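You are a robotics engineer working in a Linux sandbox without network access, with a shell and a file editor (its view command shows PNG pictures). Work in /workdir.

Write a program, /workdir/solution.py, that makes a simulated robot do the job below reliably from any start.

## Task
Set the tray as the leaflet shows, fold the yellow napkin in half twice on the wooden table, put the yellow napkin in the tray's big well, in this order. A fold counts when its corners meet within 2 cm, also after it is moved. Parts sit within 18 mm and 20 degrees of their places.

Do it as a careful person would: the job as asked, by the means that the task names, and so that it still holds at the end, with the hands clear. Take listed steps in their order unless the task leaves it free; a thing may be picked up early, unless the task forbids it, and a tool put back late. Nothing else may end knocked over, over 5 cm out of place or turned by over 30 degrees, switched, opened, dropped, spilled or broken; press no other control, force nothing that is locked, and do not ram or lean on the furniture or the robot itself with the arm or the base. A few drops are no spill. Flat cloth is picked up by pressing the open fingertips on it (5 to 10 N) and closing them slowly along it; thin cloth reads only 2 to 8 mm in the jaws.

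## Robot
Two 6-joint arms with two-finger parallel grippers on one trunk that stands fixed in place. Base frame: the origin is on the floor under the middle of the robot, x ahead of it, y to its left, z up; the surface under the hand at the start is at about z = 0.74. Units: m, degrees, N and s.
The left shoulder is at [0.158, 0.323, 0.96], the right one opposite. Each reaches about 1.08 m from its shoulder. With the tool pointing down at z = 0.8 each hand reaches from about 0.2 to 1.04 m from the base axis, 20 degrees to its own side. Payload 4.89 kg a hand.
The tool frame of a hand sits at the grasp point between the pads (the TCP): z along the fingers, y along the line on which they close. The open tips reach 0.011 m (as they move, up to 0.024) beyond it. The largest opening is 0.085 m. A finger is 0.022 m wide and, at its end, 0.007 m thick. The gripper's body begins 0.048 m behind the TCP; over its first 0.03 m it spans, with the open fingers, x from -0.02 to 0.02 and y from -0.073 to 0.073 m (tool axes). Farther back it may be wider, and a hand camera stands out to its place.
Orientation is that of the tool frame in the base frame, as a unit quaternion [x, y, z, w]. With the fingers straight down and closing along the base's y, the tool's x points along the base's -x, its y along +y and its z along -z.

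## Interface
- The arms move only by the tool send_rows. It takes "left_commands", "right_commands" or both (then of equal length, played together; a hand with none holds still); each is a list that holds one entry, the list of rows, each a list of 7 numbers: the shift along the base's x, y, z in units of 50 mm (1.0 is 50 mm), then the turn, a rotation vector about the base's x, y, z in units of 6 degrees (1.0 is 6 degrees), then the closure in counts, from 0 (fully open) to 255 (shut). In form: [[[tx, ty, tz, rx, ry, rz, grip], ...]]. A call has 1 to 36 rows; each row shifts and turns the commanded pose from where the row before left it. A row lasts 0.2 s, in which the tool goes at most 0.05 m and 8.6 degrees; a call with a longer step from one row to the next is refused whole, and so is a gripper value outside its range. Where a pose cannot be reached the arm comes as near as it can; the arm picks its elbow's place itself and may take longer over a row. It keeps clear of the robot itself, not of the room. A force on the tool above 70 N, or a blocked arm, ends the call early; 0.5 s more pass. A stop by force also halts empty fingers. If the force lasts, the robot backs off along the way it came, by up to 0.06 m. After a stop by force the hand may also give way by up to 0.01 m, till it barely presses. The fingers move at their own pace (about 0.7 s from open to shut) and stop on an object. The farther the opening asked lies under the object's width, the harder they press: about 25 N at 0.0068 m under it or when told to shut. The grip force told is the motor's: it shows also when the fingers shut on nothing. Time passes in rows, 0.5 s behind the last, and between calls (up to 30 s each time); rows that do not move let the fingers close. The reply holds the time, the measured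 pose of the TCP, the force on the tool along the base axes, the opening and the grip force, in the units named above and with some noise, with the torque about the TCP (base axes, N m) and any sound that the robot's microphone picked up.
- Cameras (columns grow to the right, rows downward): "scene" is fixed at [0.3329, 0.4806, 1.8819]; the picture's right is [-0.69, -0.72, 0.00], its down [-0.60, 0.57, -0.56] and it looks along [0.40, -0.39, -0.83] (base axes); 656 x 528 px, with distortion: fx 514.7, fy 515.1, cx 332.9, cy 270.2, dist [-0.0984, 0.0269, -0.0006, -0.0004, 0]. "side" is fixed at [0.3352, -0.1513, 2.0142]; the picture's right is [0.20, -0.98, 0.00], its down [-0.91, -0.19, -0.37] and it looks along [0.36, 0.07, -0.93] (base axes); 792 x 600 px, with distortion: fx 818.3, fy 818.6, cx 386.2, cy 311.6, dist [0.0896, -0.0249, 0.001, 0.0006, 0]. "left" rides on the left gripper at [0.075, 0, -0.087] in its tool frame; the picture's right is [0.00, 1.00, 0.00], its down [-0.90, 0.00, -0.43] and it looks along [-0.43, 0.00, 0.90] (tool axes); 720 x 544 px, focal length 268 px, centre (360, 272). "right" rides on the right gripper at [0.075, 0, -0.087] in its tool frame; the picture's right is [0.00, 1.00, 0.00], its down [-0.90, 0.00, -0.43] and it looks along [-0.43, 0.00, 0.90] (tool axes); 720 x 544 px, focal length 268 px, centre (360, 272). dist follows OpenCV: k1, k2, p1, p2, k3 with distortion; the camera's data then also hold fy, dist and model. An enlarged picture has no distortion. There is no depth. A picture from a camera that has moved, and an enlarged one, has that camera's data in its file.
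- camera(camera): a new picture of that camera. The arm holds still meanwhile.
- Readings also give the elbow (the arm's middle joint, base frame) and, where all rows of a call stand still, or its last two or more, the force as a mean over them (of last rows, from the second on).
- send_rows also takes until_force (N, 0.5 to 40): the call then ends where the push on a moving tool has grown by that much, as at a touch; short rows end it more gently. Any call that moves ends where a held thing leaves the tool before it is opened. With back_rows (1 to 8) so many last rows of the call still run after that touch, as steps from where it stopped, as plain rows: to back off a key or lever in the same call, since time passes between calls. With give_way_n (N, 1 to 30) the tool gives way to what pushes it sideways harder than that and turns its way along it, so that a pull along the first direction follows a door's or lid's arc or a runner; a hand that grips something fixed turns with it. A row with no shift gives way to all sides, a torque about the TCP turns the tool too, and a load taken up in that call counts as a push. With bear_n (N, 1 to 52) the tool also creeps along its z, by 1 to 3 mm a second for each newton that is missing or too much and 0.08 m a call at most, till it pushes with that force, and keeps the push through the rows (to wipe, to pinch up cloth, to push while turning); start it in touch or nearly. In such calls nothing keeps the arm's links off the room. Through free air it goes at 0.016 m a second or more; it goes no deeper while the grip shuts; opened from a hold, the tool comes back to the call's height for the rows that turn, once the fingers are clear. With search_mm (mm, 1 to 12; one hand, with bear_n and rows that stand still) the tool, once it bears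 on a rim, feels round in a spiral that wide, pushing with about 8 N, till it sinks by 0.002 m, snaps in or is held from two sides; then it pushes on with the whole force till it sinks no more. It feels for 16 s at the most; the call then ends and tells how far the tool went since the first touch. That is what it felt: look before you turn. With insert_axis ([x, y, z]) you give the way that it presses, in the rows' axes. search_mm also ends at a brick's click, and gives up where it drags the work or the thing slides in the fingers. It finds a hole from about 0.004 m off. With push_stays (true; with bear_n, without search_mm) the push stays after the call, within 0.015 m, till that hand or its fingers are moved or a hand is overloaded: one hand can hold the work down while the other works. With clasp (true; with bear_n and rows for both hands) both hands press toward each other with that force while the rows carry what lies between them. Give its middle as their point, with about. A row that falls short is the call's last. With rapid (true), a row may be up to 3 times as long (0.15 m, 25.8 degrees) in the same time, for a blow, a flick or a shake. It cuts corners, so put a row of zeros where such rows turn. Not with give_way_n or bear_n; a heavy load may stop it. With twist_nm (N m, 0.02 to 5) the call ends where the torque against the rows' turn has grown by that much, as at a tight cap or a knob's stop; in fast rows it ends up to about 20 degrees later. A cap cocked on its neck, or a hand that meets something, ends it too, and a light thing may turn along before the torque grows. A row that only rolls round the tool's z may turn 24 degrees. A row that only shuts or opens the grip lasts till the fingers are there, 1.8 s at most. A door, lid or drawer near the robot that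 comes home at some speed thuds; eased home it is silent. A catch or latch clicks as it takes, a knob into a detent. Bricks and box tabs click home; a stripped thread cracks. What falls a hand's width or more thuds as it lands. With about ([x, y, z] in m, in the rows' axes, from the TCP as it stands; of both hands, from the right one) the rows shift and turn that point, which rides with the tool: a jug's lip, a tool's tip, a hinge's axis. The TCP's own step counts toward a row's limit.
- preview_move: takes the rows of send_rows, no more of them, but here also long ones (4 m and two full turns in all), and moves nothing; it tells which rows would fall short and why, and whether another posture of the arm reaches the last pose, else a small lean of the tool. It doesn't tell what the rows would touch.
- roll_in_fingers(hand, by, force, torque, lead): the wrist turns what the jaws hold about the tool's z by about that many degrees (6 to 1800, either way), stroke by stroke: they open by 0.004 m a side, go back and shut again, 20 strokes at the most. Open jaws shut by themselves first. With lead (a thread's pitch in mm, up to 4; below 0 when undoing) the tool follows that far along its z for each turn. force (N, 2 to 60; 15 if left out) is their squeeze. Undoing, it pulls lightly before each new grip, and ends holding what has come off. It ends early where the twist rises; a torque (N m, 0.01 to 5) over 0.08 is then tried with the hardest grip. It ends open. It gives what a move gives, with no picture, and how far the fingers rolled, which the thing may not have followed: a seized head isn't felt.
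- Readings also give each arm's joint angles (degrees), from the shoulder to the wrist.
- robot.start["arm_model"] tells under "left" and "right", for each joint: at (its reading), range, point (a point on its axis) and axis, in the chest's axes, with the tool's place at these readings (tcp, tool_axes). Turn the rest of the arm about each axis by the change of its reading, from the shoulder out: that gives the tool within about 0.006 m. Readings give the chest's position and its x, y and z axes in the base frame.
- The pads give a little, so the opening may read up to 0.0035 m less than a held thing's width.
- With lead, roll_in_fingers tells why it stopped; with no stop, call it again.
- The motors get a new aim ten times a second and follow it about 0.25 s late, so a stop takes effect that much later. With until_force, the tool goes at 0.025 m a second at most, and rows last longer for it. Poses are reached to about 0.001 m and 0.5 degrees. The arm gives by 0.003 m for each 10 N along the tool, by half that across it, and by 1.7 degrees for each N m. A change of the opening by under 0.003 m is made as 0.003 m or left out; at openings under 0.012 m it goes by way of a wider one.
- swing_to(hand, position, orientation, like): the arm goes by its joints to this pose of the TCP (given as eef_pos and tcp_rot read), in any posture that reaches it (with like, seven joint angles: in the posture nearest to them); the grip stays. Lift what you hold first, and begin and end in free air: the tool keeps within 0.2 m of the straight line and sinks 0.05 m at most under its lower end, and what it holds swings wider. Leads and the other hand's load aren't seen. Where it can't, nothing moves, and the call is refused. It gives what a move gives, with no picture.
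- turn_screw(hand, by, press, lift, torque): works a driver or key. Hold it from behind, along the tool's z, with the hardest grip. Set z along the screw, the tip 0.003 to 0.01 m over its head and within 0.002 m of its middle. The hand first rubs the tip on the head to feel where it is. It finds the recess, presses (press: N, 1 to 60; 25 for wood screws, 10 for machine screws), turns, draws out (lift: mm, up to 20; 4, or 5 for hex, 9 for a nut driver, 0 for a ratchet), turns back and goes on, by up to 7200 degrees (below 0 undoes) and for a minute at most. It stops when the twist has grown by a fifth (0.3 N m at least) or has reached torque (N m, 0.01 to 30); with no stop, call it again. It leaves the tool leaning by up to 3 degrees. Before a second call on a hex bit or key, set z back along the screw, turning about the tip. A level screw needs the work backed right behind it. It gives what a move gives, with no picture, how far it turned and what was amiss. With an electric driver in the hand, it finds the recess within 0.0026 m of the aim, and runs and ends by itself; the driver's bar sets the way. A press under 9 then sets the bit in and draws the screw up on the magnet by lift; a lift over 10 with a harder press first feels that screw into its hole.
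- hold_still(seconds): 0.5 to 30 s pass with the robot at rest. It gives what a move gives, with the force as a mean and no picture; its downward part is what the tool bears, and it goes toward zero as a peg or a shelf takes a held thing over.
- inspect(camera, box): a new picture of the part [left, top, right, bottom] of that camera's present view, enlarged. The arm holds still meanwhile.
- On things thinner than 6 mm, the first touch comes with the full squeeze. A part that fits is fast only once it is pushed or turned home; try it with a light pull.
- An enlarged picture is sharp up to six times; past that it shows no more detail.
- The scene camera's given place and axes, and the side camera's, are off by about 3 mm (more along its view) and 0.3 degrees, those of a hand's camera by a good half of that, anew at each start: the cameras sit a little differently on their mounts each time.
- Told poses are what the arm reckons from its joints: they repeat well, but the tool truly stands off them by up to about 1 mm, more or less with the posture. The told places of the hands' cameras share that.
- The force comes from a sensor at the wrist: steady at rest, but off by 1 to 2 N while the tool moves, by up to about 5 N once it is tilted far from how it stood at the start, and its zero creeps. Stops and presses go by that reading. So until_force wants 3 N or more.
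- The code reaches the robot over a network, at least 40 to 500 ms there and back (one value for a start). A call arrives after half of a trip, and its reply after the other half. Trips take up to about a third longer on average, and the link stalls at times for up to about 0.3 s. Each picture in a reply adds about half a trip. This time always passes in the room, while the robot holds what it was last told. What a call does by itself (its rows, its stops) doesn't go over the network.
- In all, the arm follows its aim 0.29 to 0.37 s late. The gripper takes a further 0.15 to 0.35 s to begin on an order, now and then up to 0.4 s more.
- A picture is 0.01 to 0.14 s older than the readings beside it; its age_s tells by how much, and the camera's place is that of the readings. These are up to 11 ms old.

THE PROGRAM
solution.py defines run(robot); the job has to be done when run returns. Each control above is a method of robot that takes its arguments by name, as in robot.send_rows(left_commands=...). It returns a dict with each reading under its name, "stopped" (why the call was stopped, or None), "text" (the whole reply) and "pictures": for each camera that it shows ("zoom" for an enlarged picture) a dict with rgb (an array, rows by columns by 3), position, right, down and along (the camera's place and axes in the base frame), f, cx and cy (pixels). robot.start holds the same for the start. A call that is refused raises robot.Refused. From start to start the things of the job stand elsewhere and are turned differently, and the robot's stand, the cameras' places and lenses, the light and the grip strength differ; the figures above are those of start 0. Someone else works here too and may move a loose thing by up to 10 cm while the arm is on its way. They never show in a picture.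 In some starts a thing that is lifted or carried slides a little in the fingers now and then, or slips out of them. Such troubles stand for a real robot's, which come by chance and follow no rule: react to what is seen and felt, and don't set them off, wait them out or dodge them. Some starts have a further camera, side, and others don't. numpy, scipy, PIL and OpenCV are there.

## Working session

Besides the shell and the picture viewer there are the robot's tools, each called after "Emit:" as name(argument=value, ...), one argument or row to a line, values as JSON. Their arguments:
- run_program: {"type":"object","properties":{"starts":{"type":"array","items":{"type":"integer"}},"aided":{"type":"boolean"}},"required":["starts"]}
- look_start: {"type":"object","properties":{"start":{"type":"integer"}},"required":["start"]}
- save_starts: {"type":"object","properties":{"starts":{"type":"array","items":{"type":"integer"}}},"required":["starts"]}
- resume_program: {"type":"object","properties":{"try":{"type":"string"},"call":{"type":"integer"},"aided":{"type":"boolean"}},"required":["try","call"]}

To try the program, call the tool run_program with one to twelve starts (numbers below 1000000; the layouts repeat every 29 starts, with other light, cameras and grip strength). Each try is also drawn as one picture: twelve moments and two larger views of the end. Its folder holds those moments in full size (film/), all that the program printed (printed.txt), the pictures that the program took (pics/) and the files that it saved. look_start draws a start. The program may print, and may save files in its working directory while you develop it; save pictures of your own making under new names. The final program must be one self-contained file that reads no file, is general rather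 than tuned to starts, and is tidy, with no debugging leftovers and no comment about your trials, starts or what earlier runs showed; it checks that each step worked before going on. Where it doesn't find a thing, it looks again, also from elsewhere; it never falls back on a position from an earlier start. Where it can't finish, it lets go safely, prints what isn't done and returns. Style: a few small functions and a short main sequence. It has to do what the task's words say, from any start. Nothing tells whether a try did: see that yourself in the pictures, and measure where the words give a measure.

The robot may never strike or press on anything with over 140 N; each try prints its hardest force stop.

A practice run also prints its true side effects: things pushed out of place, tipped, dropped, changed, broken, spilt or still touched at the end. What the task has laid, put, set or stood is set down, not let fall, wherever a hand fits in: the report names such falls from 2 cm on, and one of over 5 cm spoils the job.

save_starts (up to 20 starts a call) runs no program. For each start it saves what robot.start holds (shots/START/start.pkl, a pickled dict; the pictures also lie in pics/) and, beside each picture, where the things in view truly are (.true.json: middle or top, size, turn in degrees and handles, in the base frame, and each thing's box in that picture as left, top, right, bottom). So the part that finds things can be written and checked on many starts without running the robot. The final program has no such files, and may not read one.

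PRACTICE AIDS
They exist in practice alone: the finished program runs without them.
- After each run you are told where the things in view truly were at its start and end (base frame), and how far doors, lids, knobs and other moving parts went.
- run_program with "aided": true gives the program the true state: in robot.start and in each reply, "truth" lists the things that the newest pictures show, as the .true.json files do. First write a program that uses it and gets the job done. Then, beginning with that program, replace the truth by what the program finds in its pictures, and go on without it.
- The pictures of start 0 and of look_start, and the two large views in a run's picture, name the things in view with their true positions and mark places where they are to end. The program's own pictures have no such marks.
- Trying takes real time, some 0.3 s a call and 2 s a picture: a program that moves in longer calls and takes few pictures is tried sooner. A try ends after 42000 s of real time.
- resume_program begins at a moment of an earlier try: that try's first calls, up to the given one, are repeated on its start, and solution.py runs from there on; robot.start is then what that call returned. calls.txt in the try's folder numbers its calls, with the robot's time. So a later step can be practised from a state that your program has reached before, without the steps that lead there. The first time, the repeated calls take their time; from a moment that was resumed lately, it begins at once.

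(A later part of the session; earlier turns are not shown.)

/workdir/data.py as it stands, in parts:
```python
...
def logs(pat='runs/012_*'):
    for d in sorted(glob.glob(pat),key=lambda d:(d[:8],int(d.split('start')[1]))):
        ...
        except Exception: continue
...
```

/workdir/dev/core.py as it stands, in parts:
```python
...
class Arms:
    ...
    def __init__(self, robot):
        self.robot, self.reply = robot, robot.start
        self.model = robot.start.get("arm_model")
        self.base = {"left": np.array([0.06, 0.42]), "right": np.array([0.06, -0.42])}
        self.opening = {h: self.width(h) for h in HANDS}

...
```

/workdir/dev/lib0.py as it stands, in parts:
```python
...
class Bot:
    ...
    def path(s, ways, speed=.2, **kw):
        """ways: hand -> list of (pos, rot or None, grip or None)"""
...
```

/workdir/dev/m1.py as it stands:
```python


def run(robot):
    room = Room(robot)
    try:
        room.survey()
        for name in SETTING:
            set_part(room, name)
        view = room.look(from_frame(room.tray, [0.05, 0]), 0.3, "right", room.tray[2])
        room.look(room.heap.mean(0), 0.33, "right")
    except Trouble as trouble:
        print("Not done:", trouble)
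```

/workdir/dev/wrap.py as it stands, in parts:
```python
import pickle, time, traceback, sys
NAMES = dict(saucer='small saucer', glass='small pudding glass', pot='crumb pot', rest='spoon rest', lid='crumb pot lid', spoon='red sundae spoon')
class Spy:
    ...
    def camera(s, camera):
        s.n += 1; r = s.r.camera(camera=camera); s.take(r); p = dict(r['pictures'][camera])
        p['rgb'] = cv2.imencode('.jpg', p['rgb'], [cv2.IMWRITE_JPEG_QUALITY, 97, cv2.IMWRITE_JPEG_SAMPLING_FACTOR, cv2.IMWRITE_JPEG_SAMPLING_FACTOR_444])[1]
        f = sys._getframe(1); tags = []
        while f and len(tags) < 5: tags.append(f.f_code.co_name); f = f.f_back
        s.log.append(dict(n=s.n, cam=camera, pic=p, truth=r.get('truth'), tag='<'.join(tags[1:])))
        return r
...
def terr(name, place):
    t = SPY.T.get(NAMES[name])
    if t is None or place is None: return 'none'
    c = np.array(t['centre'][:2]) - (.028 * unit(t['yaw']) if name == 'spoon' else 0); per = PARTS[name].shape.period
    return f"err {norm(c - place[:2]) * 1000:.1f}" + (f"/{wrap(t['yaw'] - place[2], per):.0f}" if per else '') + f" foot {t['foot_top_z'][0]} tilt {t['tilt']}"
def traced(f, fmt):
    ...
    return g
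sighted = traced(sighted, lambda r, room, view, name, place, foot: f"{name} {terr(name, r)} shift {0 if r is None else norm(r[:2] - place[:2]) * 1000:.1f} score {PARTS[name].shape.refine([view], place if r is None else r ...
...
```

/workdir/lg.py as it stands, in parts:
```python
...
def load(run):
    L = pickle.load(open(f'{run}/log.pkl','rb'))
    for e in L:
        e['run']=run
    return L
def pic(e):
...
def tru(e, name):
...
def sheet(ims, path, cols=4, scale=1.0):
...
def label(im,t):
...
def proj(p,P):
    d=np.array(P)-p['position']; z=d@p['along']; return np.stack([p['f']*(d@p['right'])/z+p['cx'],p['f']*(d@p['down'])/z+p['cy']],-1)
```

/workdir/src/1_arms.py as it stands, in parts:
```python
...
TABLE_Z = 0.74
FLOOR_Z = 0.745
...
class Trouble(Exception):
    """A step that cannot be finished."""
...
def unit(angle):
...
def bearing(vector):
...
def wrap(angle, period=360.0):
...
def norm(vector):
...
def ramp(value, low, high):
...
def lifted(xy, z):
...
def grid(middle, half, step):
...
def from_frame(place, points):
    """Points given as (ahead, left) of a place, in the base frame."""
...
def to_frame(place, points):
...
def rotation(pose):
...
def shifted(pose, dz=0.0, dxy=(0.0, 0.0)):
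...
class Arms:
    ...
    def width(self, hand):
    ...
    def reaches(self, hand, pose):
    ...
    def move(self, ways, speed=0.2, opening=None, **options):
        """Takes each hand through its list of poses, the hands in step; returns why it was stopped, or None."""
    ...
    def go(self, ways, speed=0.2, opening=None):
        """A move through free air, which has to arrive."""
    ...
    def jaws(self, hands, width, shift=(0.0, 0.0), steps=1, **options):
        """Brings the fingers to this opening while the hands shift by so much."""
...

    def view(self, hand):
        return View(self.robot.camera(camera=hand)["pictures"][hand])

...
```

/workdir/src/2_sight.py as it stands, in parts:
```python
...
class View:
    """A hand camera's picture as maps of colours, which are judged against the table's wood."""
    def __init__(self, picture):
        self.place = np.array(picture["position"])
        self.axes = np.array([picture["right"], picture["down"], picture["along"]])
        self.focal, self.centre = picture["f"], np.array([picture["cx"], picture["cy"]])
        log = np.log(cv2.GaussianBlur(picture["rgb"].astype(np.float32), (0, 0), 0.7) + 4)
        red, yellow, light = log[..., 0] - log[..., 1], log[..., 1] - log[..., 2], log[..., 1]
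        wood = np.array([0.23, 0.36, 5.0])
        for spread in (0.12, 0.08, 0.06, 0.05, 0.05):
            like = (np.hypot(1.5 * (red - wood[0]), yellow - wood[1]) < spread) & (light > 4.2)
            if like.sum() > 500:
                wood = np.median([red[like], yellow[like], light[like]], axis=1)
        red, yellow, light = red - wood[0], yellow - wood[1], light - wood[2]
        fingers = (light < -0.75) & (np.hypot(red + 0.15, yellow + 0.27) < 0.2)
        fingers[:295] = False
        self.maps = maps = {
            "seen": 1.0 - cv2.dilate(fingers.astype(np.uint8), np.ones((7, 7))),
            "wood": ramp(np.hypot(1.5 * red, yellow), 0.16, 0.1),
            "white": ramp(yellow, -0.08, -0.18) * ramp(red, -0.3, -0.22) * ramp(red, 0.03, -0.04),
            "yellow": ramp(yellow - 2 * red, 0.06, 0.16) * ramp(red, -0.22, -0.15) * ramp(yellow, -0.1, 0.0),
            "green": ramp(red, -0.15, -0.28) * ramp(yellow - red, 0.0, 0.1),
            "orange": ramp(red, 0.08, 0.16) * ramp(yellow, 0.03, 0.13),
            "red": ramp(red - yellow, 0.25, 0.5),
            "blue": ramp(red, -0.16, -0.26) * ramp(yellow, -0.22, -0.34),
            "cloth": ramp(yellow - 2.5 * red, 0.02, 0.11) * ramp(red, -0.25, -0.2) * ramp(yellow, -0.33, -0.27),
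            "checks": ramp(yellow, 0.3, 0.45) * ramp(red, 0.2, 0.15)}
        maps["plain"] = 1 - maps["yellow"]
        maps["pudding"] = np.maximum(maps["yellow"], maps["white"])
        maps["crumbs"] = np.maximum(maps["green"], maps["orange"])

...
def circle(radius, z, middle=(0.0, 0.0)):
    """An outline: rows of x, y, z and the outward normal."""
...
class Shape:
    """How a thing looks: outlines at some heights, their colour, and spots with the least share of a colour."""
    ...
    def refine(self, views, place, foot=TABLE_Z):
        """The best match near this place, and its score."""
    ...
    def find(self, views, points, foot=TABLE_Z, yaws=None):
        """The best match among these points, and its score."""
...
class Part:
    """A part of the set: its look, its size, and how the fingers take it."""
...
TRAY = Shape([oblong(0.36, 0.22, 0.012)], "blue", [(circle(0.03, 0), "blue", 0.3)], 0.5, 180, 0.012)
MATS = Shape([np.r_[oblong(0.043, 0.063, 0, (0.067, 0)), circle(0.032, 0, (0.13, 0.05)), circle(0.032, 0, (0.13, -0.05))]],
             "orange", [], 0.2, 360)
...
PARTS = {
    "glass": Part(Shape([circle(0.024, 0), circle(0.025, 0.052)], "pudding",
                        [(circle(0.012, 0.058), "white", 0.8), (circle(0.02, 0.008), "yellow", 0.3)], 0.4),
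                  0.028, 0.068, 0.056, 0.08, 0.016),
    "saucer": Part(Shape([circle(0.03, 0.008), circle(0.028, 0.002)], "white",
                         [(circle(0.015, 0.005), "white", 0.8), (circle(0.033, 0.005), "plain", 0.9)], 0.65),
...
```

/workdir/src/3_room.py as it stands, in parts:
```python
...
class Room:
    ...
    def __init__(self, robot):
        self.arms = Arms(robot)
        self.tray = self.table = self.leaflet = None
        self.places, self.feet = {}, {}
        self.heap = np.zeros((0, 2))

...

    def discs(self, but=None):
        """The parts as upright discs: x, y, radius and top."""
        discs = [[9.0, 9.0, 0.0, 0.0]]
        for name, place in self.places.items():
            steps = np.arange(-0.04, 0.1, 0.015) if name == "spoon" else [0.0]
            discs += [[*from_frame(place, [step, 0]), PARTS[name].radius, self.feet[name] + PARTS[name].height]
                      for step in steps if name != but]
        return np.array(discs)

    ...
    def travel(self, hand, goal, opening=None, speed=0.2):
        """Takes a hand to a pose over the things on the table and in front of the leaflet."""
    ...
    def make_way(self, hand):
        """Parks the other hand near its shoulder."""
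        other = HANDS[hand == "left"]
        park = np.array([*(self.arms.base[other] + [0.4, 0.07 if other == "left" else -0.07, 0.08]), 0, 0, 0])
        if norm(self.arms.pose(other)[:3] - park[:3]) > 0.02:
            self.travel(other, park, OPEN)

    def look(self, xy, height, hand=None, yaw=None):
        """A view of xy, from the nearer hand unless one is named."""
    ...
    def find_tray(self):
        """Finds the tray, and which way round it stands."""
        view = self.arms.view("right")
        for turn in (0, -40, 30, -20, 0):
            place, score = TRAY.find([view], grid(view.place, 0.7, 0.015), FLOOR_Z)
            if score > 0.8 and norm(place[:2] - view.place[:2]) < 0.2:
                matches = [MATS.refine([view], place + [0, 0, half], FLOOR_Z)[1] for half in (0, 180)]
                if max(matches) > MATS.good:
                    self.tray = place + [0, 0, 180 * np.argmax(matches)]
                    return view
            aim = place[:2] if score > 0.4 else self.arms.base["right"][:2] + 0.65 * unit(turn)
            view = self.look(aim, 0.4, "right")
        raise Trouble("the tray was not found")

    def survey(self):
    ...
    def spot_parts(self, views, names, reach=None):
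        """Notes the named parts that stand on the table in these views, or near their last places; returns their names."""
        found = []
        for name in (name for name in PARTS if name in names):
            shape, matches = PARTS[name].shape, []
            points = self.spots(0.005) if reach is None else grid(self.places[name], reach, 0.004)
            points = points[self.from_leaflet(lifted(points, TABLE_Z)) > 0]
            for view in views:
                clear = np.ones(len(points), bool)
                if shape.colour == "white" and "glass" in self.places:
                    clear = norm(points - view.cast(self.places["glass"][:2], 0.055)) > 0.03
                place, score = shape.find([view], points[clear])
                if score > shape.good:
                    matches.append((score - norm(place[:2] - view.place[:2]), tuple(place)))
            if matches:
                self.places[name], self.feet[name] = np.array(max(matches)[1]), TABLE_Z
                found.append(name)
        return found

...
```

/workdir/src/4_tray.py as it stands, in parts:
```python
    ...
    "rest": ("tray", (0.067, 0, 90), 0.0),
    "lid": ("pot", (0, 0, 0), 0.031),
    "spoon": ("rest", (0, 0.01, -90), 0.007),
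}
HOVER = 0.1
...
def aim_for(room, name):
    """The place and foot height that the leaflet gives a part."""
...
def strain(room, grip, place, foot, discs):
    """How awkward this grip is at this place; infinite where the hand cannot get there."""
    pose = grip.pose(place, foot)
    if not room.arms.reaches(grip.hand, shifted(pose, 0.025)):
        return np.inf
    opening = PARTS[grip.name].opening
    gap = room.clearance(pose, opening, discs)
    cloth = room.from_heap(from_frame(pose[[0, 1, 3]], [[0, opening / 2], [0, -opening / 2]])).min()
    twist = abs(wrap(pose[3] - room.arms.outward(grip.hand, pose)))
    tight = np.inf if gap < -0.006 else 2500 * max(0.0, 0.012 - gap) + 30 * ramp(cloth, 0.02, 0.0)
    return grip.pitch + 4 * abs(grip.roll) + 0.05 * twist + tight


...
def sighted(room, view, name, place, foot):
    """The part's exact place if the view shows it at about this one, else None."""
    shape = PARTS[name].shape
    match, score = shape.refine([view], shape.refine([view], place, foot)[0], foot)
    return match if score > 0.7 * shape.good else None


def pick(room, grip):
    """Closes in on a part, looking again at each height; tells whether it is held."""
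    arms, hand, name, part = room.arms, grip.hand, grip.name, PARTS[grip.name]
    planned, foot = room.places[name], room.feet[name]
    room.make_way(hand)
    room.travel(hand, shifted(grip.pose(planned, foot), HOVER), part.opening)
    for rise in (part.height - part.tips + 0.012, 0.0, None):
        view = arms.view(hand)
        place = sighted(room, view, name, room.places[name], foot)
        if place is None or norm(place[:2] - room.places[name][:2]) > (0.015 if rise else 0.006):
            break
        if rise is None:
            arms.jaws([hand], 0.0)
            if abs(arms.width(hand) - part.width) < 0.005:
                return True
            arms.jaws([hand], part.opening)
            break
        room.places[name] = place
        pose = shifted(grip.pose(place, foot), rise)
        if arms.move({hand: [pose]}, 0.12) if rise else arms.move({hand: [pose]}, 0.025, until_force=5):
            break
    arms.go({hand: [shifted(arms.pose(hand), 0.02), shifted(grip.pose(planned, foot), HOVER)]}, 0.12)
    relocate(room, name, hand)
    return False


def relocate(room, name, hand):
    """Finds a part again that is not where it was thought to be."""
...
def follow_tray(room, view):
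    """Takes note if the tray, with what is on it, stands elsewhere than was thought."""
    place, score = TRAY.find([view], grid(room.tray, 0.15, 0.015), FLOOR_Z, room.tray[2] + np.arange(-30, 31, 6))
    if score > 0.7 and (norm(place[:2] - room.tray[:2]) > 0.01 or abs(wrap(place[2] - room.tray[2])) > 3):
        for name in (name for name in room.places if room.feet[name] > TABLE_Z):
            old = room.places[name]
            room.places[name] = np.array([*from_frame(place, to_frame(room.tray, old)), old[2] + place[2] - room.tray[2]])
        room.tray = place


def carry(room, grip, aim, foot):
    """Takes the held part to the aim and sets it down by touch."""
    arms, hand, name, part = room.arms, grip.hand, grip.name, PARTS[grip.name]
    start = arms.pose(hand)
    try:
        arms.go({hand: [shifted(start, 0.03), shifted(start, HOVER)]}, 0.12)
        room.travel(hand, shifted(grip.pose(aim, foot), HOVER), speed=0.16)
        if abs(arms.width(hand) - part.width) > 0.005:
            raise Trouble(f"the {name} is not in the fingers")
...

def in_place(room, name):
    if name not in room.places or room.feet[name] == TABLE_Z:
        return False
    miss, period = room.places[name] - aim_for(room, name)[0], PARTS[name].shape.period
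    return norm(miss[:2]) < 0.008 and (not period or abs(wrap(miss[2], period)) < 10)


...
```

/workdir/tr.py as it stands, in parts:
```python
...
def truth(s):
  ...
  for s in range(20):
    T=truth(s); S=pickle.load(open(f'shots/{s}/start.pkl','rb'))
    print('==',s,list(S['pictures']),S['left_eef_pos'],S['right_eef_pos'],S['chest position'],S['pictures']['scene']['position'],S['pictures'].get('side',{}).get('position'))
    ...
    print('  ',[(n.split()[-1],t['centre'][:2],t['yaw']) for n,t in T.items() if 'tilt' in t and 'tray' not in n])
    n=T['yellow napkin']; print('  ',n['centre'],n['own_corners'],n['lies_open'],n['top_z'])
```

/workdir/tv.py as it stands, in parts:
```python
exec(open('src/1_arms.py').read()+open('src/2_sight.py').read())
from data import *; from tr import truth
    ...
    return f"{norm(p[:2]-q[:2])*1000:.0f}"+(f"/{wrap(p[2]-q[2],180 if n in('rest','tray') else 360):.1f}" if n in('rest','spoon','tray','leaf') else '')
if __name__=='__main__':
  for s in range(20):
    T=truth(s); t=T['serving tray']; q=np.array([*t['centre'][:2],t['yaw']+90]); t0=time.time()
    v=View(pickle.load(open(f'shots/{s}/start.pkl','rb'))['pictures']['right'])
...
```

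View /workdir/pics/a.png

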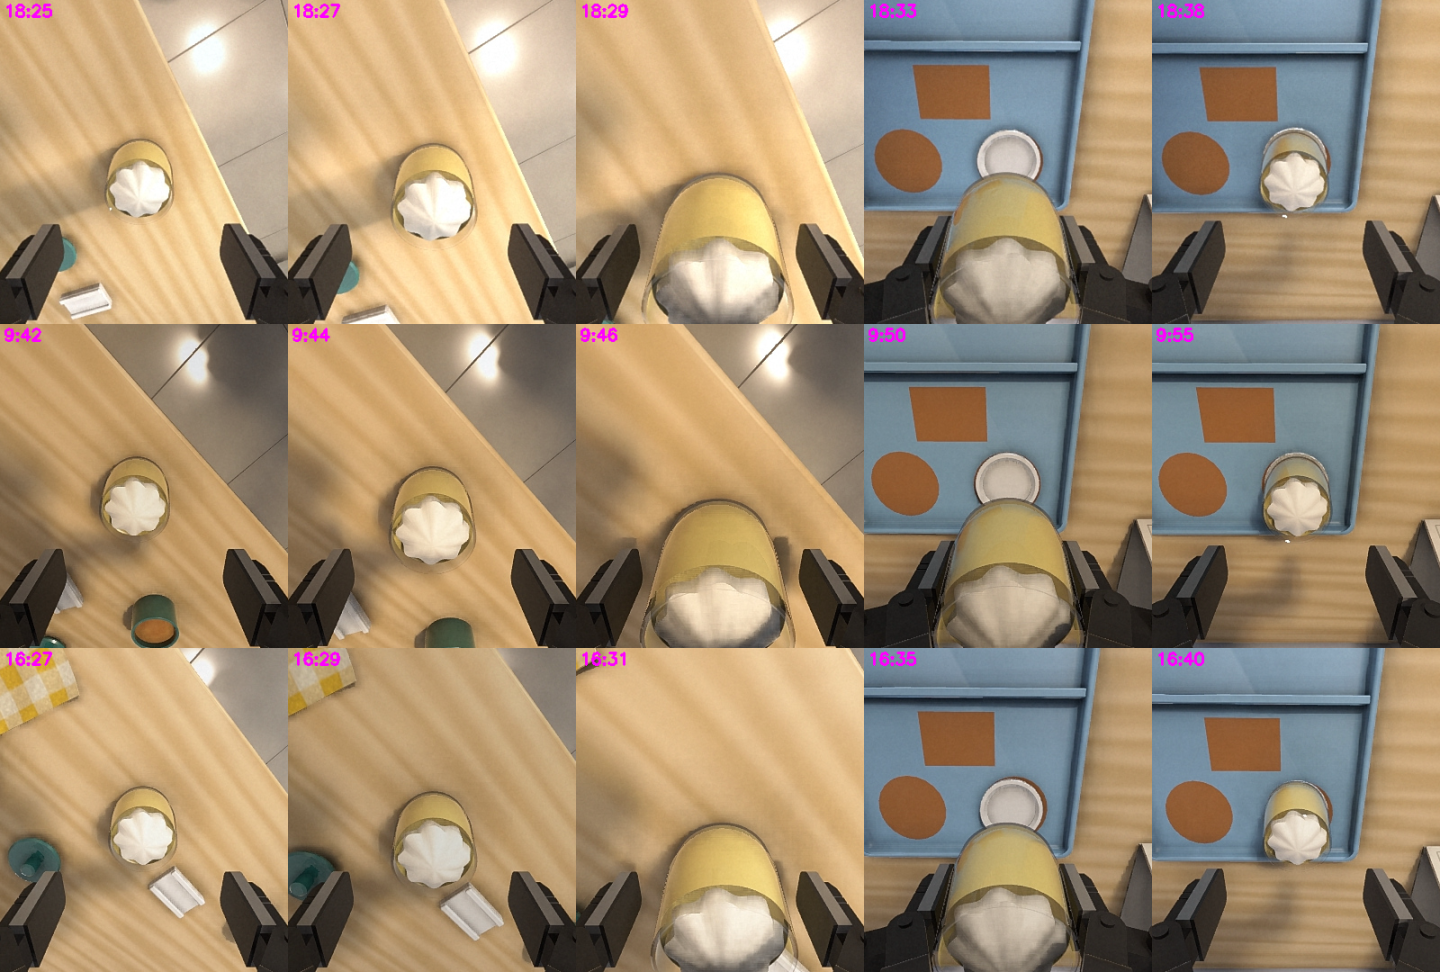

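```bash
cd /workdir && cat > ev.py <<'EOF'
exec(open('src/1_arms.py').read()+open('src/2_sight.py').read())
from lg import *
from multiprocessing import Pool
import sys, os
N=dict(saucer='small saucer', glass='small pudding glass', pot='crumb pot', rest='spoon rest', lid='crumb pot lid', spoon='red sundae spoon')
def tplace(t,n):
    c=np.array(t['centre'][:2])
    if n=='spoon': c=c-.028*unit(t['yaw'])
    return np.array([*c,t['yaw']])
def cases(pattern, name):
    out=[]
    for run in sorted(glob.glob(pattern)):
        if not os.path.exists(run+'/log.pkl'): continue
        seen=set()
        for e in load(run):
            t=tru(e,N[name])
            if not t or t['tilt']>3: continue
            p=e['pic']; c=np.array(t['centre']); d=c-p['position']; uv=proj(p,c)
            if np.linalg.norm(d)>.26 or abs(uv[0]-360)>25 or not 150<uv[1]<340 or d@p['along']<0: continue
            foot=t['foot_top_z'][0]; key=(round(np.linalg.norm(d),2),round(foot,2),round(c[1],1))
            if key in seen: continue
            seen.add(key); h=p['position'][2]-foot
            stage='hand' if foot>.8 else ('tray' if foot>.743 else 'table')+('_hi' if h>.19 else '_mid' if h>.122 else '_lo')
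            out.append((run[5:],e['n'],stage,e,t))
    return out
def one(a):
    name,shapes,(run,n,stage,e,t)=a
    v=View(pic(e)); q=tplace(t,name); foot=t['foot_top_z'][0]; ahead=unit(bearing(v.axes[1])); res=[]
    for sh in shapes:
        p,sc=sh.refine([v],sh.refine([v],q+[.004,-.003,3],foot)[0],foot); d=(p-q)[:2]*1000
        res.append((d@ahead,d@[-ahead[1],ahead[0]],sc))
    return run,n,stage,res
def report(name,shapes,pattern='runs/01[56]_*'):
    with Pool(8) as P: R=P.map(one,[(name,shapes,c) for c in cases(pattern,name)])
    for k in range(len(shapes)):
        print(name,k,' | '.join(f"{st} n{len(r)} a{r[:,0].mean():+.1f}±{r[:,0].std():.1f} c±{r[:,1].std():.1f} s{r[:,2].min():.2f}/{np.median(r[:,2]):.2f}" for st in sorted({r[2] for r in R}) for r in [np.array([x[3][k] for x in R if x[2]==st])]))
    return R
if __name__=='__main__':
    for n in ('saucer','pot','rest','lid','spoon'): report(n,[PARTS[n].shape])
    g=lambda r,z,b=.005: Shape([circle(r,z)],'white',[(circle(.012,.058),'white',.8)],.4,0,b)
    report('glass',[PARTS['glass'].shape,g(.021,.052,.008),g(.021,.056,.008),g(.023,.054,.008),g(.019,.056,.008)])
EOF
nproc; time python ev.py
```

```text
2
saucer 0 hand n13 a-1.1±1.7 c±1.5 s0.53/0.64 | table_hi n10 a-0.2±1.3 c±1.3 s0.71/0.97 | table_lo n20 a-0.7±2.6 c±1.3 s0.51/0.89 | table_mid n7 a-1.4±1.6 c±0.7 s0.60/0.90 | tray_hi n23 a-1.2±1.2 c±2.0 s0.08/0.46 | tray_lo n1 a-3.0±0.0 c±0.0 s0.94/0.94 | tray_mid n2 a-1.8±0.5 c±0.1 s0.04/0.42
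pot 0 hand n11 a-2.3±1.6 c±1.6 s0.58/0.68 | table_hi n14 a-1.6±1.1 c±1.1 s0.56/0.67 | table_lo n11 a-2.0±2.3 c±1.3 s0.47/0.58 | table_mid n12 a-1.3±1.7 c±1.2 s0.31/0.65 | tray_hi n14 a+1.4±1.5 c±1.8 s0.16/0.66
rest 0 hand n9 a-0.6±1.4 c±2.2 s0.54/0.88 | table_hi n9 a-0.8±1.1 c±1.3 s0.58/0.98 | table_lo n13 a-0.5±1.4 c±1.4 s0.60/0.86 | table_mid n6 a-0.4±1.0 c±1.3 s0.68/0.98 | tray_hi n13 a+0.2±2.8 c±2.2 s0.07/0.58 | tray_mid n2 a+0.3±0.3 c±0.4 s0.22/0.23
lid 0 hand n8 a+0.9±1.6 c±1.6 s0.58/0.83 | table_hi n8 a+0.4±1.3 c±1.2 s0.93/0.96 | table_lo n6 a+2.4±0.8 c±1.5 s0.73/0.85 | table_mid n10 a+1.1±1.5 c±1.2 s0.80/0.95 | tray_hi n5 a+1.5±0.6 c±1.5 s0.70/0.74
spoon 0 hand n11 a-0.9±1.0 c±1.1 s0.80/0.86 | table_hi n11 a-1.6±1.4 c±0.8 s0.81/0.87 | table_lo n10 a+0.6±1.3 c±1.1 s0.90/0.94 | table_mid n10 a+0.3±1.5 c±1.1 s0.89/0.95 | tray_hi n7 a+0.1±1.7 c±0.9 s0.57/0.69 | tray_lo n1 a-0.0±0.0 c±0.0 s0.90/0.90 | tray_mid n1 a+0.0±0.0 c±0.0 s0.92/0.92
glass 0 hand n8 a+5.2±1.4 c±1.7 s0.22/0.34 | table_hi n12 a+0.5±1.5 c±1.1 s0.50/0.61 | table_lo n4 a+4.0±1.2 c±1.0 s0.44/0.49 | table_mid n15 a+2.1±1.3 c±1.4 s0.49/0.56 | tray_hi n6 a+2.6±4.8 c±4.5 s0.09/0.23
glass 1 hand n8 a+5.0±2.6 c±1.5 s0.20/0.37 | table_hi n12 a+2.6±1.6 c±1.3 s0.59/0.66 | table_lo n4 a+8.6±2.5 c±0.9 s0.25/0.30 | table_mid n15 a+4.2±2.9 c±1.8 s0.33/0.53 | tray_hi n6 a+2.2±0.9 c±1.9 s0.43/0.62
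glass 2 hand n8 a+1.5±1.8 c±1.5 s0.24/0.40 | table_hi n12 a+1.1±1.7 c±1.1 s0.72/0.77 | table_lo n4 a+4.1±2.5 c±1.0 s0.25/0.31 | table_mid n15 a+1.8±1.6 c±1.4 s0.40/0.64 | tray_hi n6 a+1.1±1.2 c±1.5 s0.52/0.71
glass 3 hand n8 a+6.6±2.3 c±1.7 s0.27/0.39 | table_hi n12 a+2.0±1.4 c±1.1 s0.65/0.72 | table_lo n4 a+8.4±1.8 c±0.7 s0.29/0.40 | table_mid n15 a+4.3±1.8 c±1.4 s0.45/0.73 | tray_hi n6 a+0.3±7.3 c±1.5 s0.41/0.55
glass 4 hand n8 a-0.8±1.8 c±1.7 s0.23/0.31 | table_hi n12 a-0.6±2.7 c±2.0 s0.43/0.44 | table_lo n4 a+1.3±1.6 c±0.7 s0.23/0.28 | table_mid n15 a+2.1±4.7 c±2.5 s0.30/0.40 | tray_hi n6 a+0.5±3.7 c±2.3 s0.31/0.40
real	0m12.155s
user	0m20.257s
sys	0m3.178s
```

```bash
cd /workdir && cat > ev2.py <<'EOF'
exec(open('ev.py').read().split("if __name__")[0])
g=lambda r,z,b=.005,zz=.04,sh=.2: Shape([circle(r,z)],'white',[(circle(.012,.058),'white',.8),(circle(.025,zz),'yellow',sh)],.4,0,b)
S=[g(.021,.057,.005),g(.0215,.058,.006),g(.021,.058,.008),g(.022,.06,.008),g(.021,.057,.007,.035,.15)]
report('glass',S)
# survey
def sv(run):
    L=[e for e in load(run) if 'survey' in e['tag']]; T={}
    for e in L:
        for t in e['truth']: T.setdefault(t['name'],t)
    if N['glass'] not in T: return run
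    q=tplace(T[N['glass']],'glass'); t=T['serving tray']; tr=np.array([*t['centre'][:2],t['yaw']+90])
    G=from_frame(tr,grid(np.array([.07,.32]),.58,.005)); l=to_frame(tr,G); G=G[(abs(l[:,0]+.04)<.16)]
    out=run[9:]
    for sh in [PARTS['glass'].shape,S[0],S[2],S[4]]:
        out+=' |'
        for e in L[-2:]:
            v=View(pic(e)); p,sc=sh.find([v],G); p2,sc2=sh.find([v],G[norm(G-q[:2])>.05])
            out+=f" {'-' if p is None else round(norm(p[:2]-q[:2])*1000)}:{sc:.2f}/{sc2:.2f}"
    return out
with Pool(2) as P: print('\n'.join(P.map(sv,sorted(glob.glob('runs/01[56]_*')))))
EOF
time python ev2.py
```

```text
glass 0 hand n8 a+1.1±1.7 c±1.1 s0.19/0.30 | table_hi n12 a+0.4±1.3 c±1.1 s0.55/0.58 | table_lo n4 a+3.6±2.3 c±1.0 s0.20/0.26 | table_mid n15 a+1.3±1.3 c±1.3 s0.30/0.48 | tray_hi n6 a+0.8±1.1 c±1.8 s0.40/0.49
glass 1 hand n8 a+0.8±1.6 c±1.7 s0.24/0.32 | table_hi n12 a+0.1±1.1 c±1.2 s0.65/0.72 | table_lo n4 a+2.2±1.0 c±0.5 s0.25/0.34 | table_mid n15 a+0.9±1.2 c±1.3 s0.36/0.64 | tray_hi n6 a+0.1±1.1 c±1.4 s0.48/0.53
glass 2 hand n8 a+0.2±1.6 c±1.6 s0.25/0.38 | table_hi n12 a+0.2±1.1 c±1.1 s0.78/0.82 | table_lo n4 a+2.5±1.6 c±0.5 s0.26/0.36 | table_mid n15 a+1.0±1.6 c±1.3 s0.45/0.71 | tray_hi n6 a+0.3±1.2 c±1.6 s0.56/0.61
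glass 3 hand n8 a-0.3±2.0 c±1.7 s0.30/0.45 | table_hi n12 a-0.8±1.4 c±1.3 s0.70/0.77 | table_lo n4 a+5.3±5.9 c±1.6 s0.34/0.49 | table_mid n15 a+0.2±1.5 c±1.3 s0.44/0.71 | tray_hi n6 a+0.7±1.2 c±1.2 s0.40/0.49
glass 4 hand n8 a+0.8±1.4 c±1.3 s0.21/0.36 | table_hi n12 a+0.7±1.3 c±1.2 s0.70/0.74 | table_lo n4 a+3.3±2.0 c±0.6 s0.24/0.30 | table_mid n15 a+1.1±1.5 c±1.2 s0.37/0.60 | tray_hi n6 a+0.9±1.2 c±1.6 s0.51/0.61
start0 | 12:0.53/0.10 5:0.82/0.10 | 8:0.59/0.12 3:0.67/0.09 | 6:0.59/0.13 2:0.68/0.09 | 7:0.59/0.20 3:0.67/0.09
start11 | 16:0.68/0.36 248:0.50/0.50 | 15:0.61/0.36 261:0.32/0.32 | 13:0.62/0.36 262:0.32/0.32 | 15:0.61/0.35 244:0.49/0.49
start13 | 4:0.77/0.11 0:0.58/0.11 | 3:0.89/0.11 1:0.89/0.13 | 2:0.88/0.11 1:0.90/0.13 | 3:0.89/0.11 1:0.90/0.13
start15 | 5:0.78/0.07 5:0.71/0.08 | 4:0.87/0.11 3:0.89/0.09 | 3:0.87/0.10 3:0.88/0.09 | 4:0.87/0.11 3:0.88/0.09
start16 | 2:0.77/0.11 3:0.54/0.08 | 2:0.91/0.17 2:0.88/0.09 | 2:0.90/0.18 2:0.88/0.09 | 2:0.90/0.19 2:0.88/0.09
start17 | 8:0.83/0.50 4:0.26/0.10 | 7:0.89/0.41 3:0.86/0.24 | 6:0.89/0.41 3:0.87/0.22 | 7:0.89/0.41 3:0.85/0.24
start18 | 5:0.73/0.11 4:0.72/0.11 | 4:0.91/0.12 3:0.91/0.09 | 4:0.90/0.12 3:0.90/0.09 | 4:0.91/0.12 3:0.89/0.09
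start19 | 6:0.81/0.10 2:0.28/0.11 | 4:0.87/0.09 2:0.86/0.10 | 3:0.87/0.09 2:0.86/0.10 | 4:0.87/0.10 2:0.86/0.10
start3 | 3:0.74/0.11 5:0.69/0.11 | 2:0.92/0.10 3:0.95/0.08 | 2:0.92/0.10 3:0.90/0.09 | 2:0.92/0.10 3:0.94/0.09
start8 | 2:0.83/0.11 4:0.55/0.11 | 4:0.90/0.10 1:0.94/0.09 | 4:0.90/0.09 1:0.92/0.09 | 4:0.89/0.10 2:0.93/0.09
start9 | 8:0.73/0.11 8:0.31/0.10 | 6:0.93/0.09 5:0.34/0.09 | 5:0.92/0.09 5:0.33/0.09 | 6:0.93/0.09 6:0.33/0.09
real	0m6.912s
user	0m12.234s
sys	0m0.870s
```

```bash
cd /workdir && python - <<'EOF'
import re
def sub(path, a, b):
    s=open(path).read(); assert s.count(a)==1,(path,a,s.count(a)); open(path,'w').write(s.replace(a,b))
sub('src/2_sight.py','''    "glass": Part(Shape([circle(0.024, 0), circle(0.025, 0.052)], "pudding",
                        [(circle(0.012, 0.058), "white", 0.8), (circle(0.02, 0.008), "yellow", 0.3)], 0.4),''',
'''    "glass": Part(Shape([circle(0.021, 0.058)], "white",
                        [(circle(0.012, 0.058), "white", 0.8), (circle(0.025, 0.04), "yellow", 0.2)], 0.5, 0, 0.008),''')
sub('src/2_sight.py','''        maps["pudding"] = np.maximum(maps["yellow"], maps["white"])\n''','')
sub('src/3_room.py','''        self.places, self.feet = {}, {}
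''','''        self.places, self.feet, self.set_down = {}, {}, set()
''')
sub('src/3_room.py','''    def discs(self, but=None):''','''    def ground(self, xy):
        return FLOOR_Z if (abs(to_frame(self.tray, xy)) < [0.18, 0.11]).all() else TABLE_Z

    def discs(self, but=None):''')
sub('src/3_room.py','''        park = np.array([*(self.arms.base[other] + [0.4, 0.07 if other == "left" else -0.07, 0.08]), 0, 0, 0])
''','''        if other == "left":
            park = np.array([*(self.arms.base["left"] + [0.4, 0.05, 0.08]), 0, 0, 0])
        else:
            park = np.array([*from_frame(self.tray, [-0.15, -0.02]), TABLE_Z + 0.3, self.tray[2], 0, 0])
''')
sub('src/3_room.py','"""Parks the other hand near its shoulder."""','"""Parks the other hand: the left one near its shoulder, the right one over the tray."""')
sub('src/3_room.py','''        view = self.arms.view("right")
        for turn in (0, -40, 30, -20, 0):
            place, score = TRAY.find([view], grid(view.place, 0.7, 0.015), FLOOR_Z)
            if score > 0.8 and norm(place[:2] - view.place[:2]) < 0.2:
                matches = [MATS.refine([view], place + [0, 0, half], FLOOR_Z)[1] for half in (0, 180)]
                if max(matches) > MATS.good:
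                    self.tray = place + [0, 0, 180 * np.argmax(matches)]
                    return view
            aim = place[:2] if score > 0.4 else self.arms.base["right"][:2] + 0.65 * unit(turn)
            view = self.look(aim, 0.4, "right")
        raise Trouble("the tray was not found")
''','''        for camera in ("right", "scene", "left", "right", "scene"):
            place, score = TRAY.find([self.arms.view(camera)], grid(self.arms.base["right"] + [0.5, 0, 0], 0.7, 0.015), FLOOR_Z)
            if score < TRAY.good:
                continue
            view = self.look(place[:2], 0.4, "right")
            place, score = TRAY.find([view], grid(place, 0.15, 0.01), FLOOR_Z)
            if score > 0.8:
                matches = [MATS.refine([view], place + [0, 0, half], FLOOR_Z)[1] for half in (0, 180)]
                if max(matches) > MATS.good:
                    self.tray = place + [0, 0, 180 * np.argmax(matches)]
                    return view
        raise Trouble("the tray was not found")
''')
sub('src/3_room.py','''                self.places[name], self.feet[name] = np.array(max(matches)[1]), TABLE_Z
''','''                self.places[name] = np.array(max(matches)[1])
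                self.feet[name] = self.ground(self.places[name])
''')
sub('src/3_room.py','''                if shape.colour == "white" and "glass" in self.places:''','''                if name in ("saucer", "rest") and "glass" in self.places:''')
sub('src/1_arms.py','''    def view(self, hand):
        return View(self.robot.camera(camera=hand)["pictures"][hand])''','''    def view(self, camera):
        return View(self.robot.camera(camera=camera)["pictures"][camera])''')
T='src/4_tray.py'
sub(T,'(0, 0, 0), 0.031)','(0, 0, 0), 0.029)'); sub(T,'(0, 0.01, -90), 0.007)','(0, 0.01, -90), 0.009)')
sub(T,'score > 0.7 * shape.good','score > 0.4 * shape.good')
sub(T,'''    if not room.arms.reaches(grip.hand, shifted(pose, 0.025)):
        return np.inf
''','''    wrist = pose[:3] - 0.242 * rotation(pose).apply([0, 0, 1])
    if not room.arms.reaches(grip.hand, shifted(pose, 0.025)) or to_frame(room.tray, wrist)[1] < -0.09:
        return np.inf
''')
sub(T,'''        if place is None or norm(place[:2] - room.places[name][:2]) > (0.015 if rise else 0.006):
            break
''','''        if place is None or norm(place[:2] - room.places[name][:2]) > (0.015 if rise else 0.01):
            break
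''')
sub(T,'''        if arms.move({hand: [pose]}, 0.12) if rise else arms.move({hand: [pose]}, 0.025, until_force=5):
            break
''','''        arms.move({hand: [pose]}, 0.12) if rise else arms.move({hand: [pose]}, 0.025, until_force=5)
        if norm(arms.pose(hand)[:3] - pose[:3]) > 0.005:
            break
''')
sub(T,'''    if score > 0.7 and (norm(place[:2] - room.tray[:2]) > 0.01 or abs(wrap(place[2] - room.tray[2])) > 3):
''','''    if score > max(0.8, TRAY.score([view], room.tray[None], FLOOR_Z, TRAY.blur)[0] + 0.3):
''')
s=open(T).read()
a=s.index('def carry('); b=s.index('def in_place')
s=s[:a]+'''def seat(arms, hand, pose, recessed):
    """Lowers the held part till it touches; where it lands on a rim, feels round for the recess."""
    for step in [(0, 0), (1, 0), (-1, 0), (0, 1), (0, -1), (2, 0), (-2, 0), (1, 1), (-1, -1), (1, -1), (-1, 1), (0, 0)]:
        aim = shifted(pose, 0, 0.003 * np.array(step) @ unit(pose[3] + np.array([0, 90])))
        arms.move({hand: [shifted(aim, 0.011)]}, 0.06)
        arms.move({hand: [shifted(aim, -0.008)]}, 0.012, until_force=3.5)
        if not recessed or arms.pose(hand)[2] < pose[2] + 0.002:
            return
        arms.move({hand: [shifted(aim, 0.011)]}, 0.06)


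def carry(room, grip, aim, foot):
    """Takes the held part to the aim and sets it down by touch."""
    arms, hand, name, part = room.arms, grip.hand, grip.name, PARTS[grip.name]
    start = arms.pose(hand)
    high = start[2] - grip.pose(room.places[name], room.feet[name])[2]
    room.set_down.discard(name)
    try:
        arms.go({hand: [shifted(start, 0.03), shifted(start, HOVER)]}, 0.12)
        room.travel(hand, shifted(grip.pose(aim, foot), HOVER), speed=0.16)
        view, pose = arms.view(hand), grip.pose(aim, foot)
        offset = arms.pose(hand) - pose
        held = sighted(room, view, name, aim + [*offset[:2], 0], foot + offset[2] - high)
        slide = 0.0 if held is None else (held[:2] - aim[:2] - offset[:2]) @ unit(pose[3])
        if foot > TABLE_Z:
            before = aim_for(room, name)[0]
            follow_tray(room, view)
            aim = aim + aim_for(room, name)[0] - before
        pose = shifted(grip.pose(aim, foot), high, -slide * unit(pose[3]))
        arms.go({hand: [shifted(pose, 0.06), shifted(pose, 0.02)]}, 0.12)
    except Trouble:
        if abs(arms.width(hand) - part.width) < 0.005:
            raise
    if abs(arms.width(hand) - part.width) < 0.005:
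        seat(arms, hand, pose, foot > FLOOR_Z)
        room.places[name], room.feet[name] = aim, foot
        room.set_down.add(name)
        arms.jaws([hand], min(part.opening, part.width + 0.016))
        arms.go({hand: [shifted(arms.pose(hand), 0.04), shifted(pose, HOVER)]}, 0.15)
    else:
        room.places[name][:2], room.feet[name] = arms.pose(hand)[:2], room.ground(arms.pose(hand))
        arms.go({hand: [shifted(arms.pose(hand), max(0.0, start[2] + HOVER - arms.pose(hand)[2]))]}, 0.12, part.opening)
    relocate(room, name, hand)


'''+s[b:]
s=s.replace('''    if name not in room.places or room.feet[name] == TABLE_Z:''','''    if name not in room.set_down or room.feet[name] == TABLE_Z:''')
s=s.replace('return norm(miss[:2]) < 0.008 and','return norm(miss[:2]) < 0.009 and')
open(T,'w').write(s)
EOF
cat >> dev/wrap.py <<'EOF'
seat = traced(seat, lambda r, arms, hand, pose, rec: f"{((arms.pose(hand) - pose)[:3] * 1000).round(1)}")
EOF
sed -i "s/carry = traced(carry, lambda r, room, grip, aim, foot: .*/carry = traced(carry, lambda r, room, grip, aim, foot: f\"{grip.name} to {aim.round(3).tolist()} {foot} true {SPY.T.get(NAMES[grip.name], {}).get('centre')} tilt {SPY.T.get(NAMES[grip.name], {}).get('tilt')}\")/" dev/wrap.py
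cat src/1_arms.py src/2_sight.py src/3_room.py src/4_tray.py dev/m1.py dev/wrap.py > solution.py && python - <<'EOF'
exec(open('src/1_arms.py').read()+open('src/2_sight.py').read())
import pickle
from tr import truth
for s in range(20):
    S=pickle.load(open(f'shots/{s}/start.pkl','rb')); t=truth(s)['serving tray']; out=''
    for cam in ('right','scene'):
        p,sc=TRAY.find([View(S['pictures'][cam])],grid(np.array([.56,-.42]),.7,.015),FLOOR_Z)
        out+=f" {'-' if p is None else round(norm(p[:2]-t['centre'][:2])*1000)}:{sc:.2f}"
    print(s,out,end=' |')
EOF
```

```text
0  2:1.00 6:0.97 |1  5:0.83 9:0.80 |2  6:0.97 5:0.89 |3  1:1.00 11:0.92 |4  3:0.92 3:0.91 |5  4:1.00 14:0.76 |6  3:0.76 340:0.42 |7  2:0.87 14:0.68 |8  7:0.96 10:0.97 |9  4:1.00 4:0.92 |10  4:0.99 10:0.91 |11  5:0.94 20:0.63 |12  5:1.00 16:0.58 |13  66:0.56 22:0.93 |14  5:0.99 6:0.91 |15  77:0.51 15:0.67 |16  5:0.99 20:0.53 |17  4:0.99 9:0.86 |18  2:1.00 12:0.90 |19  7:0.99 8:0.78 |
```

```bash
cd /workdir && cat data.py geo.py | head -50; python - <<'EOF'
exec(open('src/1_arms.py').read())
from lg import *
from data import logs
from tr import truth
def orth(p, fr, c, half=.17, res=.001, z=.745):
    n=int(2*half/res); u=(np.arange(n)-n/2)*res
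    L=np.stack(np.meshgrid(-u,-u,indexing='ij'),-1)+c
    uv=proj(p,lifted(from_frame(fr,L),z)).astype(np.float32)
    return cv2.remap(p['rgb'],uv[...,0],uv[...,1],cv2.INTER_LINEAR)
ims=[]
for s,L in logs():
    T=truth(s); t=T['serving tray']; fr=np.array([*t['centre'][:2],t['yaw']+90])
    for l in L:
        if l['tag']=='napkin':
            n=tru(l,'napkin'); c=to_frame(fr,np.array(n['centre'])); im=orth(l['pic'],fr,c)
            for k,q in enumerate(n['own_corners']):
                f,ll=to_frame(fr,np.array(q))-c; xy=(int(170-ll*1000),int(170-f*1000)); cv2.circle(im,xy,4,(255,0,0),1); cv2.putText(im,str(k),(xy[0]+5,xy[1]),0,.5,(255,0,0),1)
            ims.append(label(im,str(s))); break
sheet(ims,'pics/a.png',4,1.0); print(len(ims))
EOF
```

```text
import pickle,glob,re,numpy as np
def logs(pat='runs/012_*'):
    for d in sorted(glob.glob(pat),key=lambda d:(d[:8],int(d.split('start')[1]))):
        try: L=pickle.load(open(d+'/log.pkl','rb'))
        except Exception: continue
        yield int(d.split('start')[1]),L
import numpy as np, cv2, json, pickle
def load(f):
    p={k:(np.array(v) if isinstance(v,list) else v) for k,v in json.load(open(f.replace('.png','.json'))).items()}
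    p['rgb']=cv2.imread(f)[...,::-1].copy(); return p
def project(p,P):
    d=np.asarray(P,float)-p['position']; z=d@p['along']
    x=d@p['right']/z; y=d@p['down']/z
    if 'dist' in p:
        k1,k2,p1,p2,k3=p['dist']; r=x*x+y*y; g=1+k1*r+k2*r*r+k3*r**3
        x,y=x*g+2*p1*x*y+p2*(r+2*x*x), y*g+p1*(r+2*y*y)+2*p2*x*y
    return np.stack([p['f']*x+p['cx'],p.get('fy',p['f'])*y+p['cy']],-1)
def ortho(p,c,yaw,w,h,res,z):
    # up = table's forward (yaw), right = to the right
    f=np.array([np.cos(yaw),np.sin(yaw),0]); r=np.array([np.sin(yaw),-np.cos(yaw),0])
    u=(np.arange(int(w/res))-int(w/res)/2)*res; v=(np.arange(int(h/res))-int(h/res)/2)*res
    P=np.array([c[0],c[1],z])+u[None,:,None]*r-v[:,None,None]*f
    uv=project(p,P).astype(np.float32)
    return cv2.remap(p['rgb'],uv[...,0],uv[...,1],cv2.INTER_CUBIC)
12
```

View /workdir/pics/a.png

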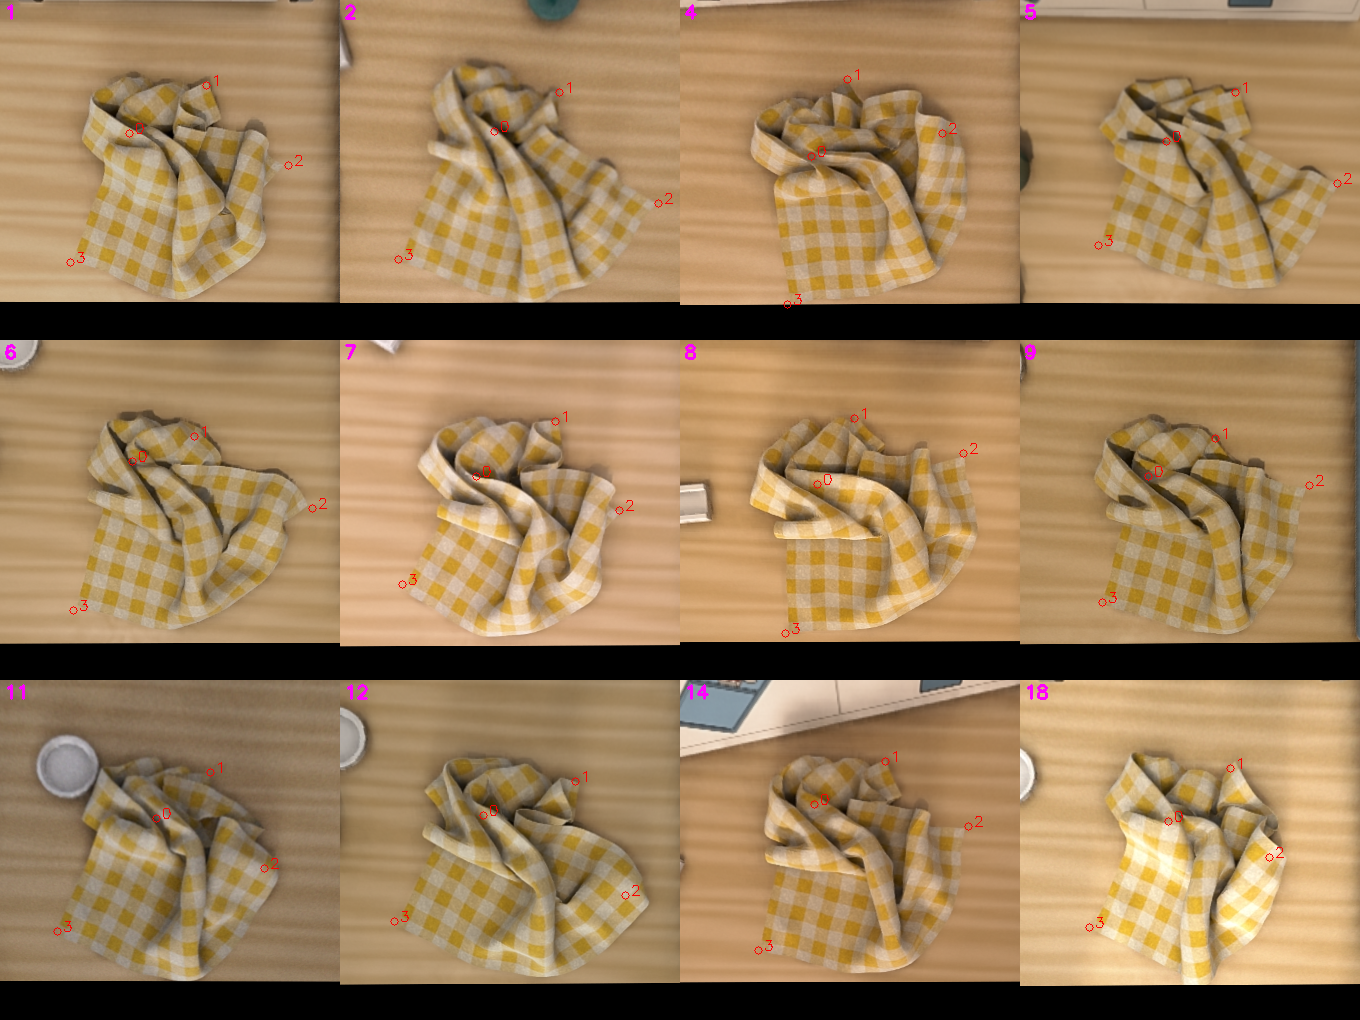

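```bash
cd /workdir && cat > ev3.py <<'EOF'
exec(open('src/1_arms.py').read()+open('src/2_sight.py').read())
from lg import *
from data import logs
from tr import truth
import pickle
S=pickle.load(open('shots/0/start.pkl','rb')); print([j['range'] for j in S['arm_model']['right']['joints']] if 'joints' in S['arm_model']['right'] else S['arm_model']['right'].keys())
def wedge(length, inset=0.0):
    steps=np.linspace(.004,length,10)
    return np.array([[inset+s,inset,.001,0,-1] for s in steps]+[[inset,inset+s,.001,-1,0] for s in steps])
CORNER=Shape([wedge(.05)],'napkin',[(circle(.006,.001,(.012,.012)),'napkin',.7)],.6,360,.008)
def V(p):
    v=View(p); v.maps['napkin']=ramp(cv2.GaussianBlur(v.maps['cloth'],(0,0),1.2),.25,.6); return v
ims=[]
for s,L in logs():
    for l in L:
        if l['tag']=='napkin':
            v=V(l['pic']); n=tru(l,'napkin'); C=np.array(n['own_corners'])[:,:2]; out=f'{s}:'
            for k in (3,2):
                p,sc=CORNER.find([v],grid(C[k],.03,.003)); out+=f" {k} {(to_frame(p,C[k])*1000).round(0)} {sc:.2f}"
            print(out)
            uv=proj(l['pic'],n['centre']).astype(int); y,x=max(0,uv[1]-140),uv[0]-160
            if s in (5,11,18,7):
              for m in ('cloth','wood','napkin'): ims.append(np.repeat((v.maps[m][y:y+280,x:x+320,None]*255).astype(np.uint8),3,2))
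              ims.append(l['pic']['rgb'][y:y+280,x:x+320])
            break
sheet(ims,'pics/a.png',4,1)
EOF
python ev3.py
```

```text
dict_keys(['at', 'range', 'point', 'axis', 'slides', 'tcp', 'tool_axes'])
1: 3 [ 3. -3.] 0.91 2 [-23.  30.] 0.67
2: 3 [1. 2.] 1.00 2 [-3. -1.] 0.89
4: 3 [-2.  1.] 1.00 2 [ 22. -25.] 0.54
5: 3 [2. 0.] 0.99 2 [-1.  1.] 0.85
6: 3 [-1. -3.] 1.00 2 [-8.  5.] 0.64
7: 3 [0. 5.] 1.00 2 [-10.  27.] 0.75
8: 3 [-2. -2.] 0.99 2 [-2. -2.] 0.69
9: 3 [2. 2.] 0.99 2 [-4. -0.] 0.84
11: 3 [3. 5.] 0.99 2 [18. 14.] 0.66
12: 3 [-1.  4.] 1.00 2 [24. 26.] 0.58
14: 3 [1. 0.] 1.00 2 [-5. -1.] 0.69
18: 3 [-0.  2.] 0.92 2 [-36.  23.] 0.61
```

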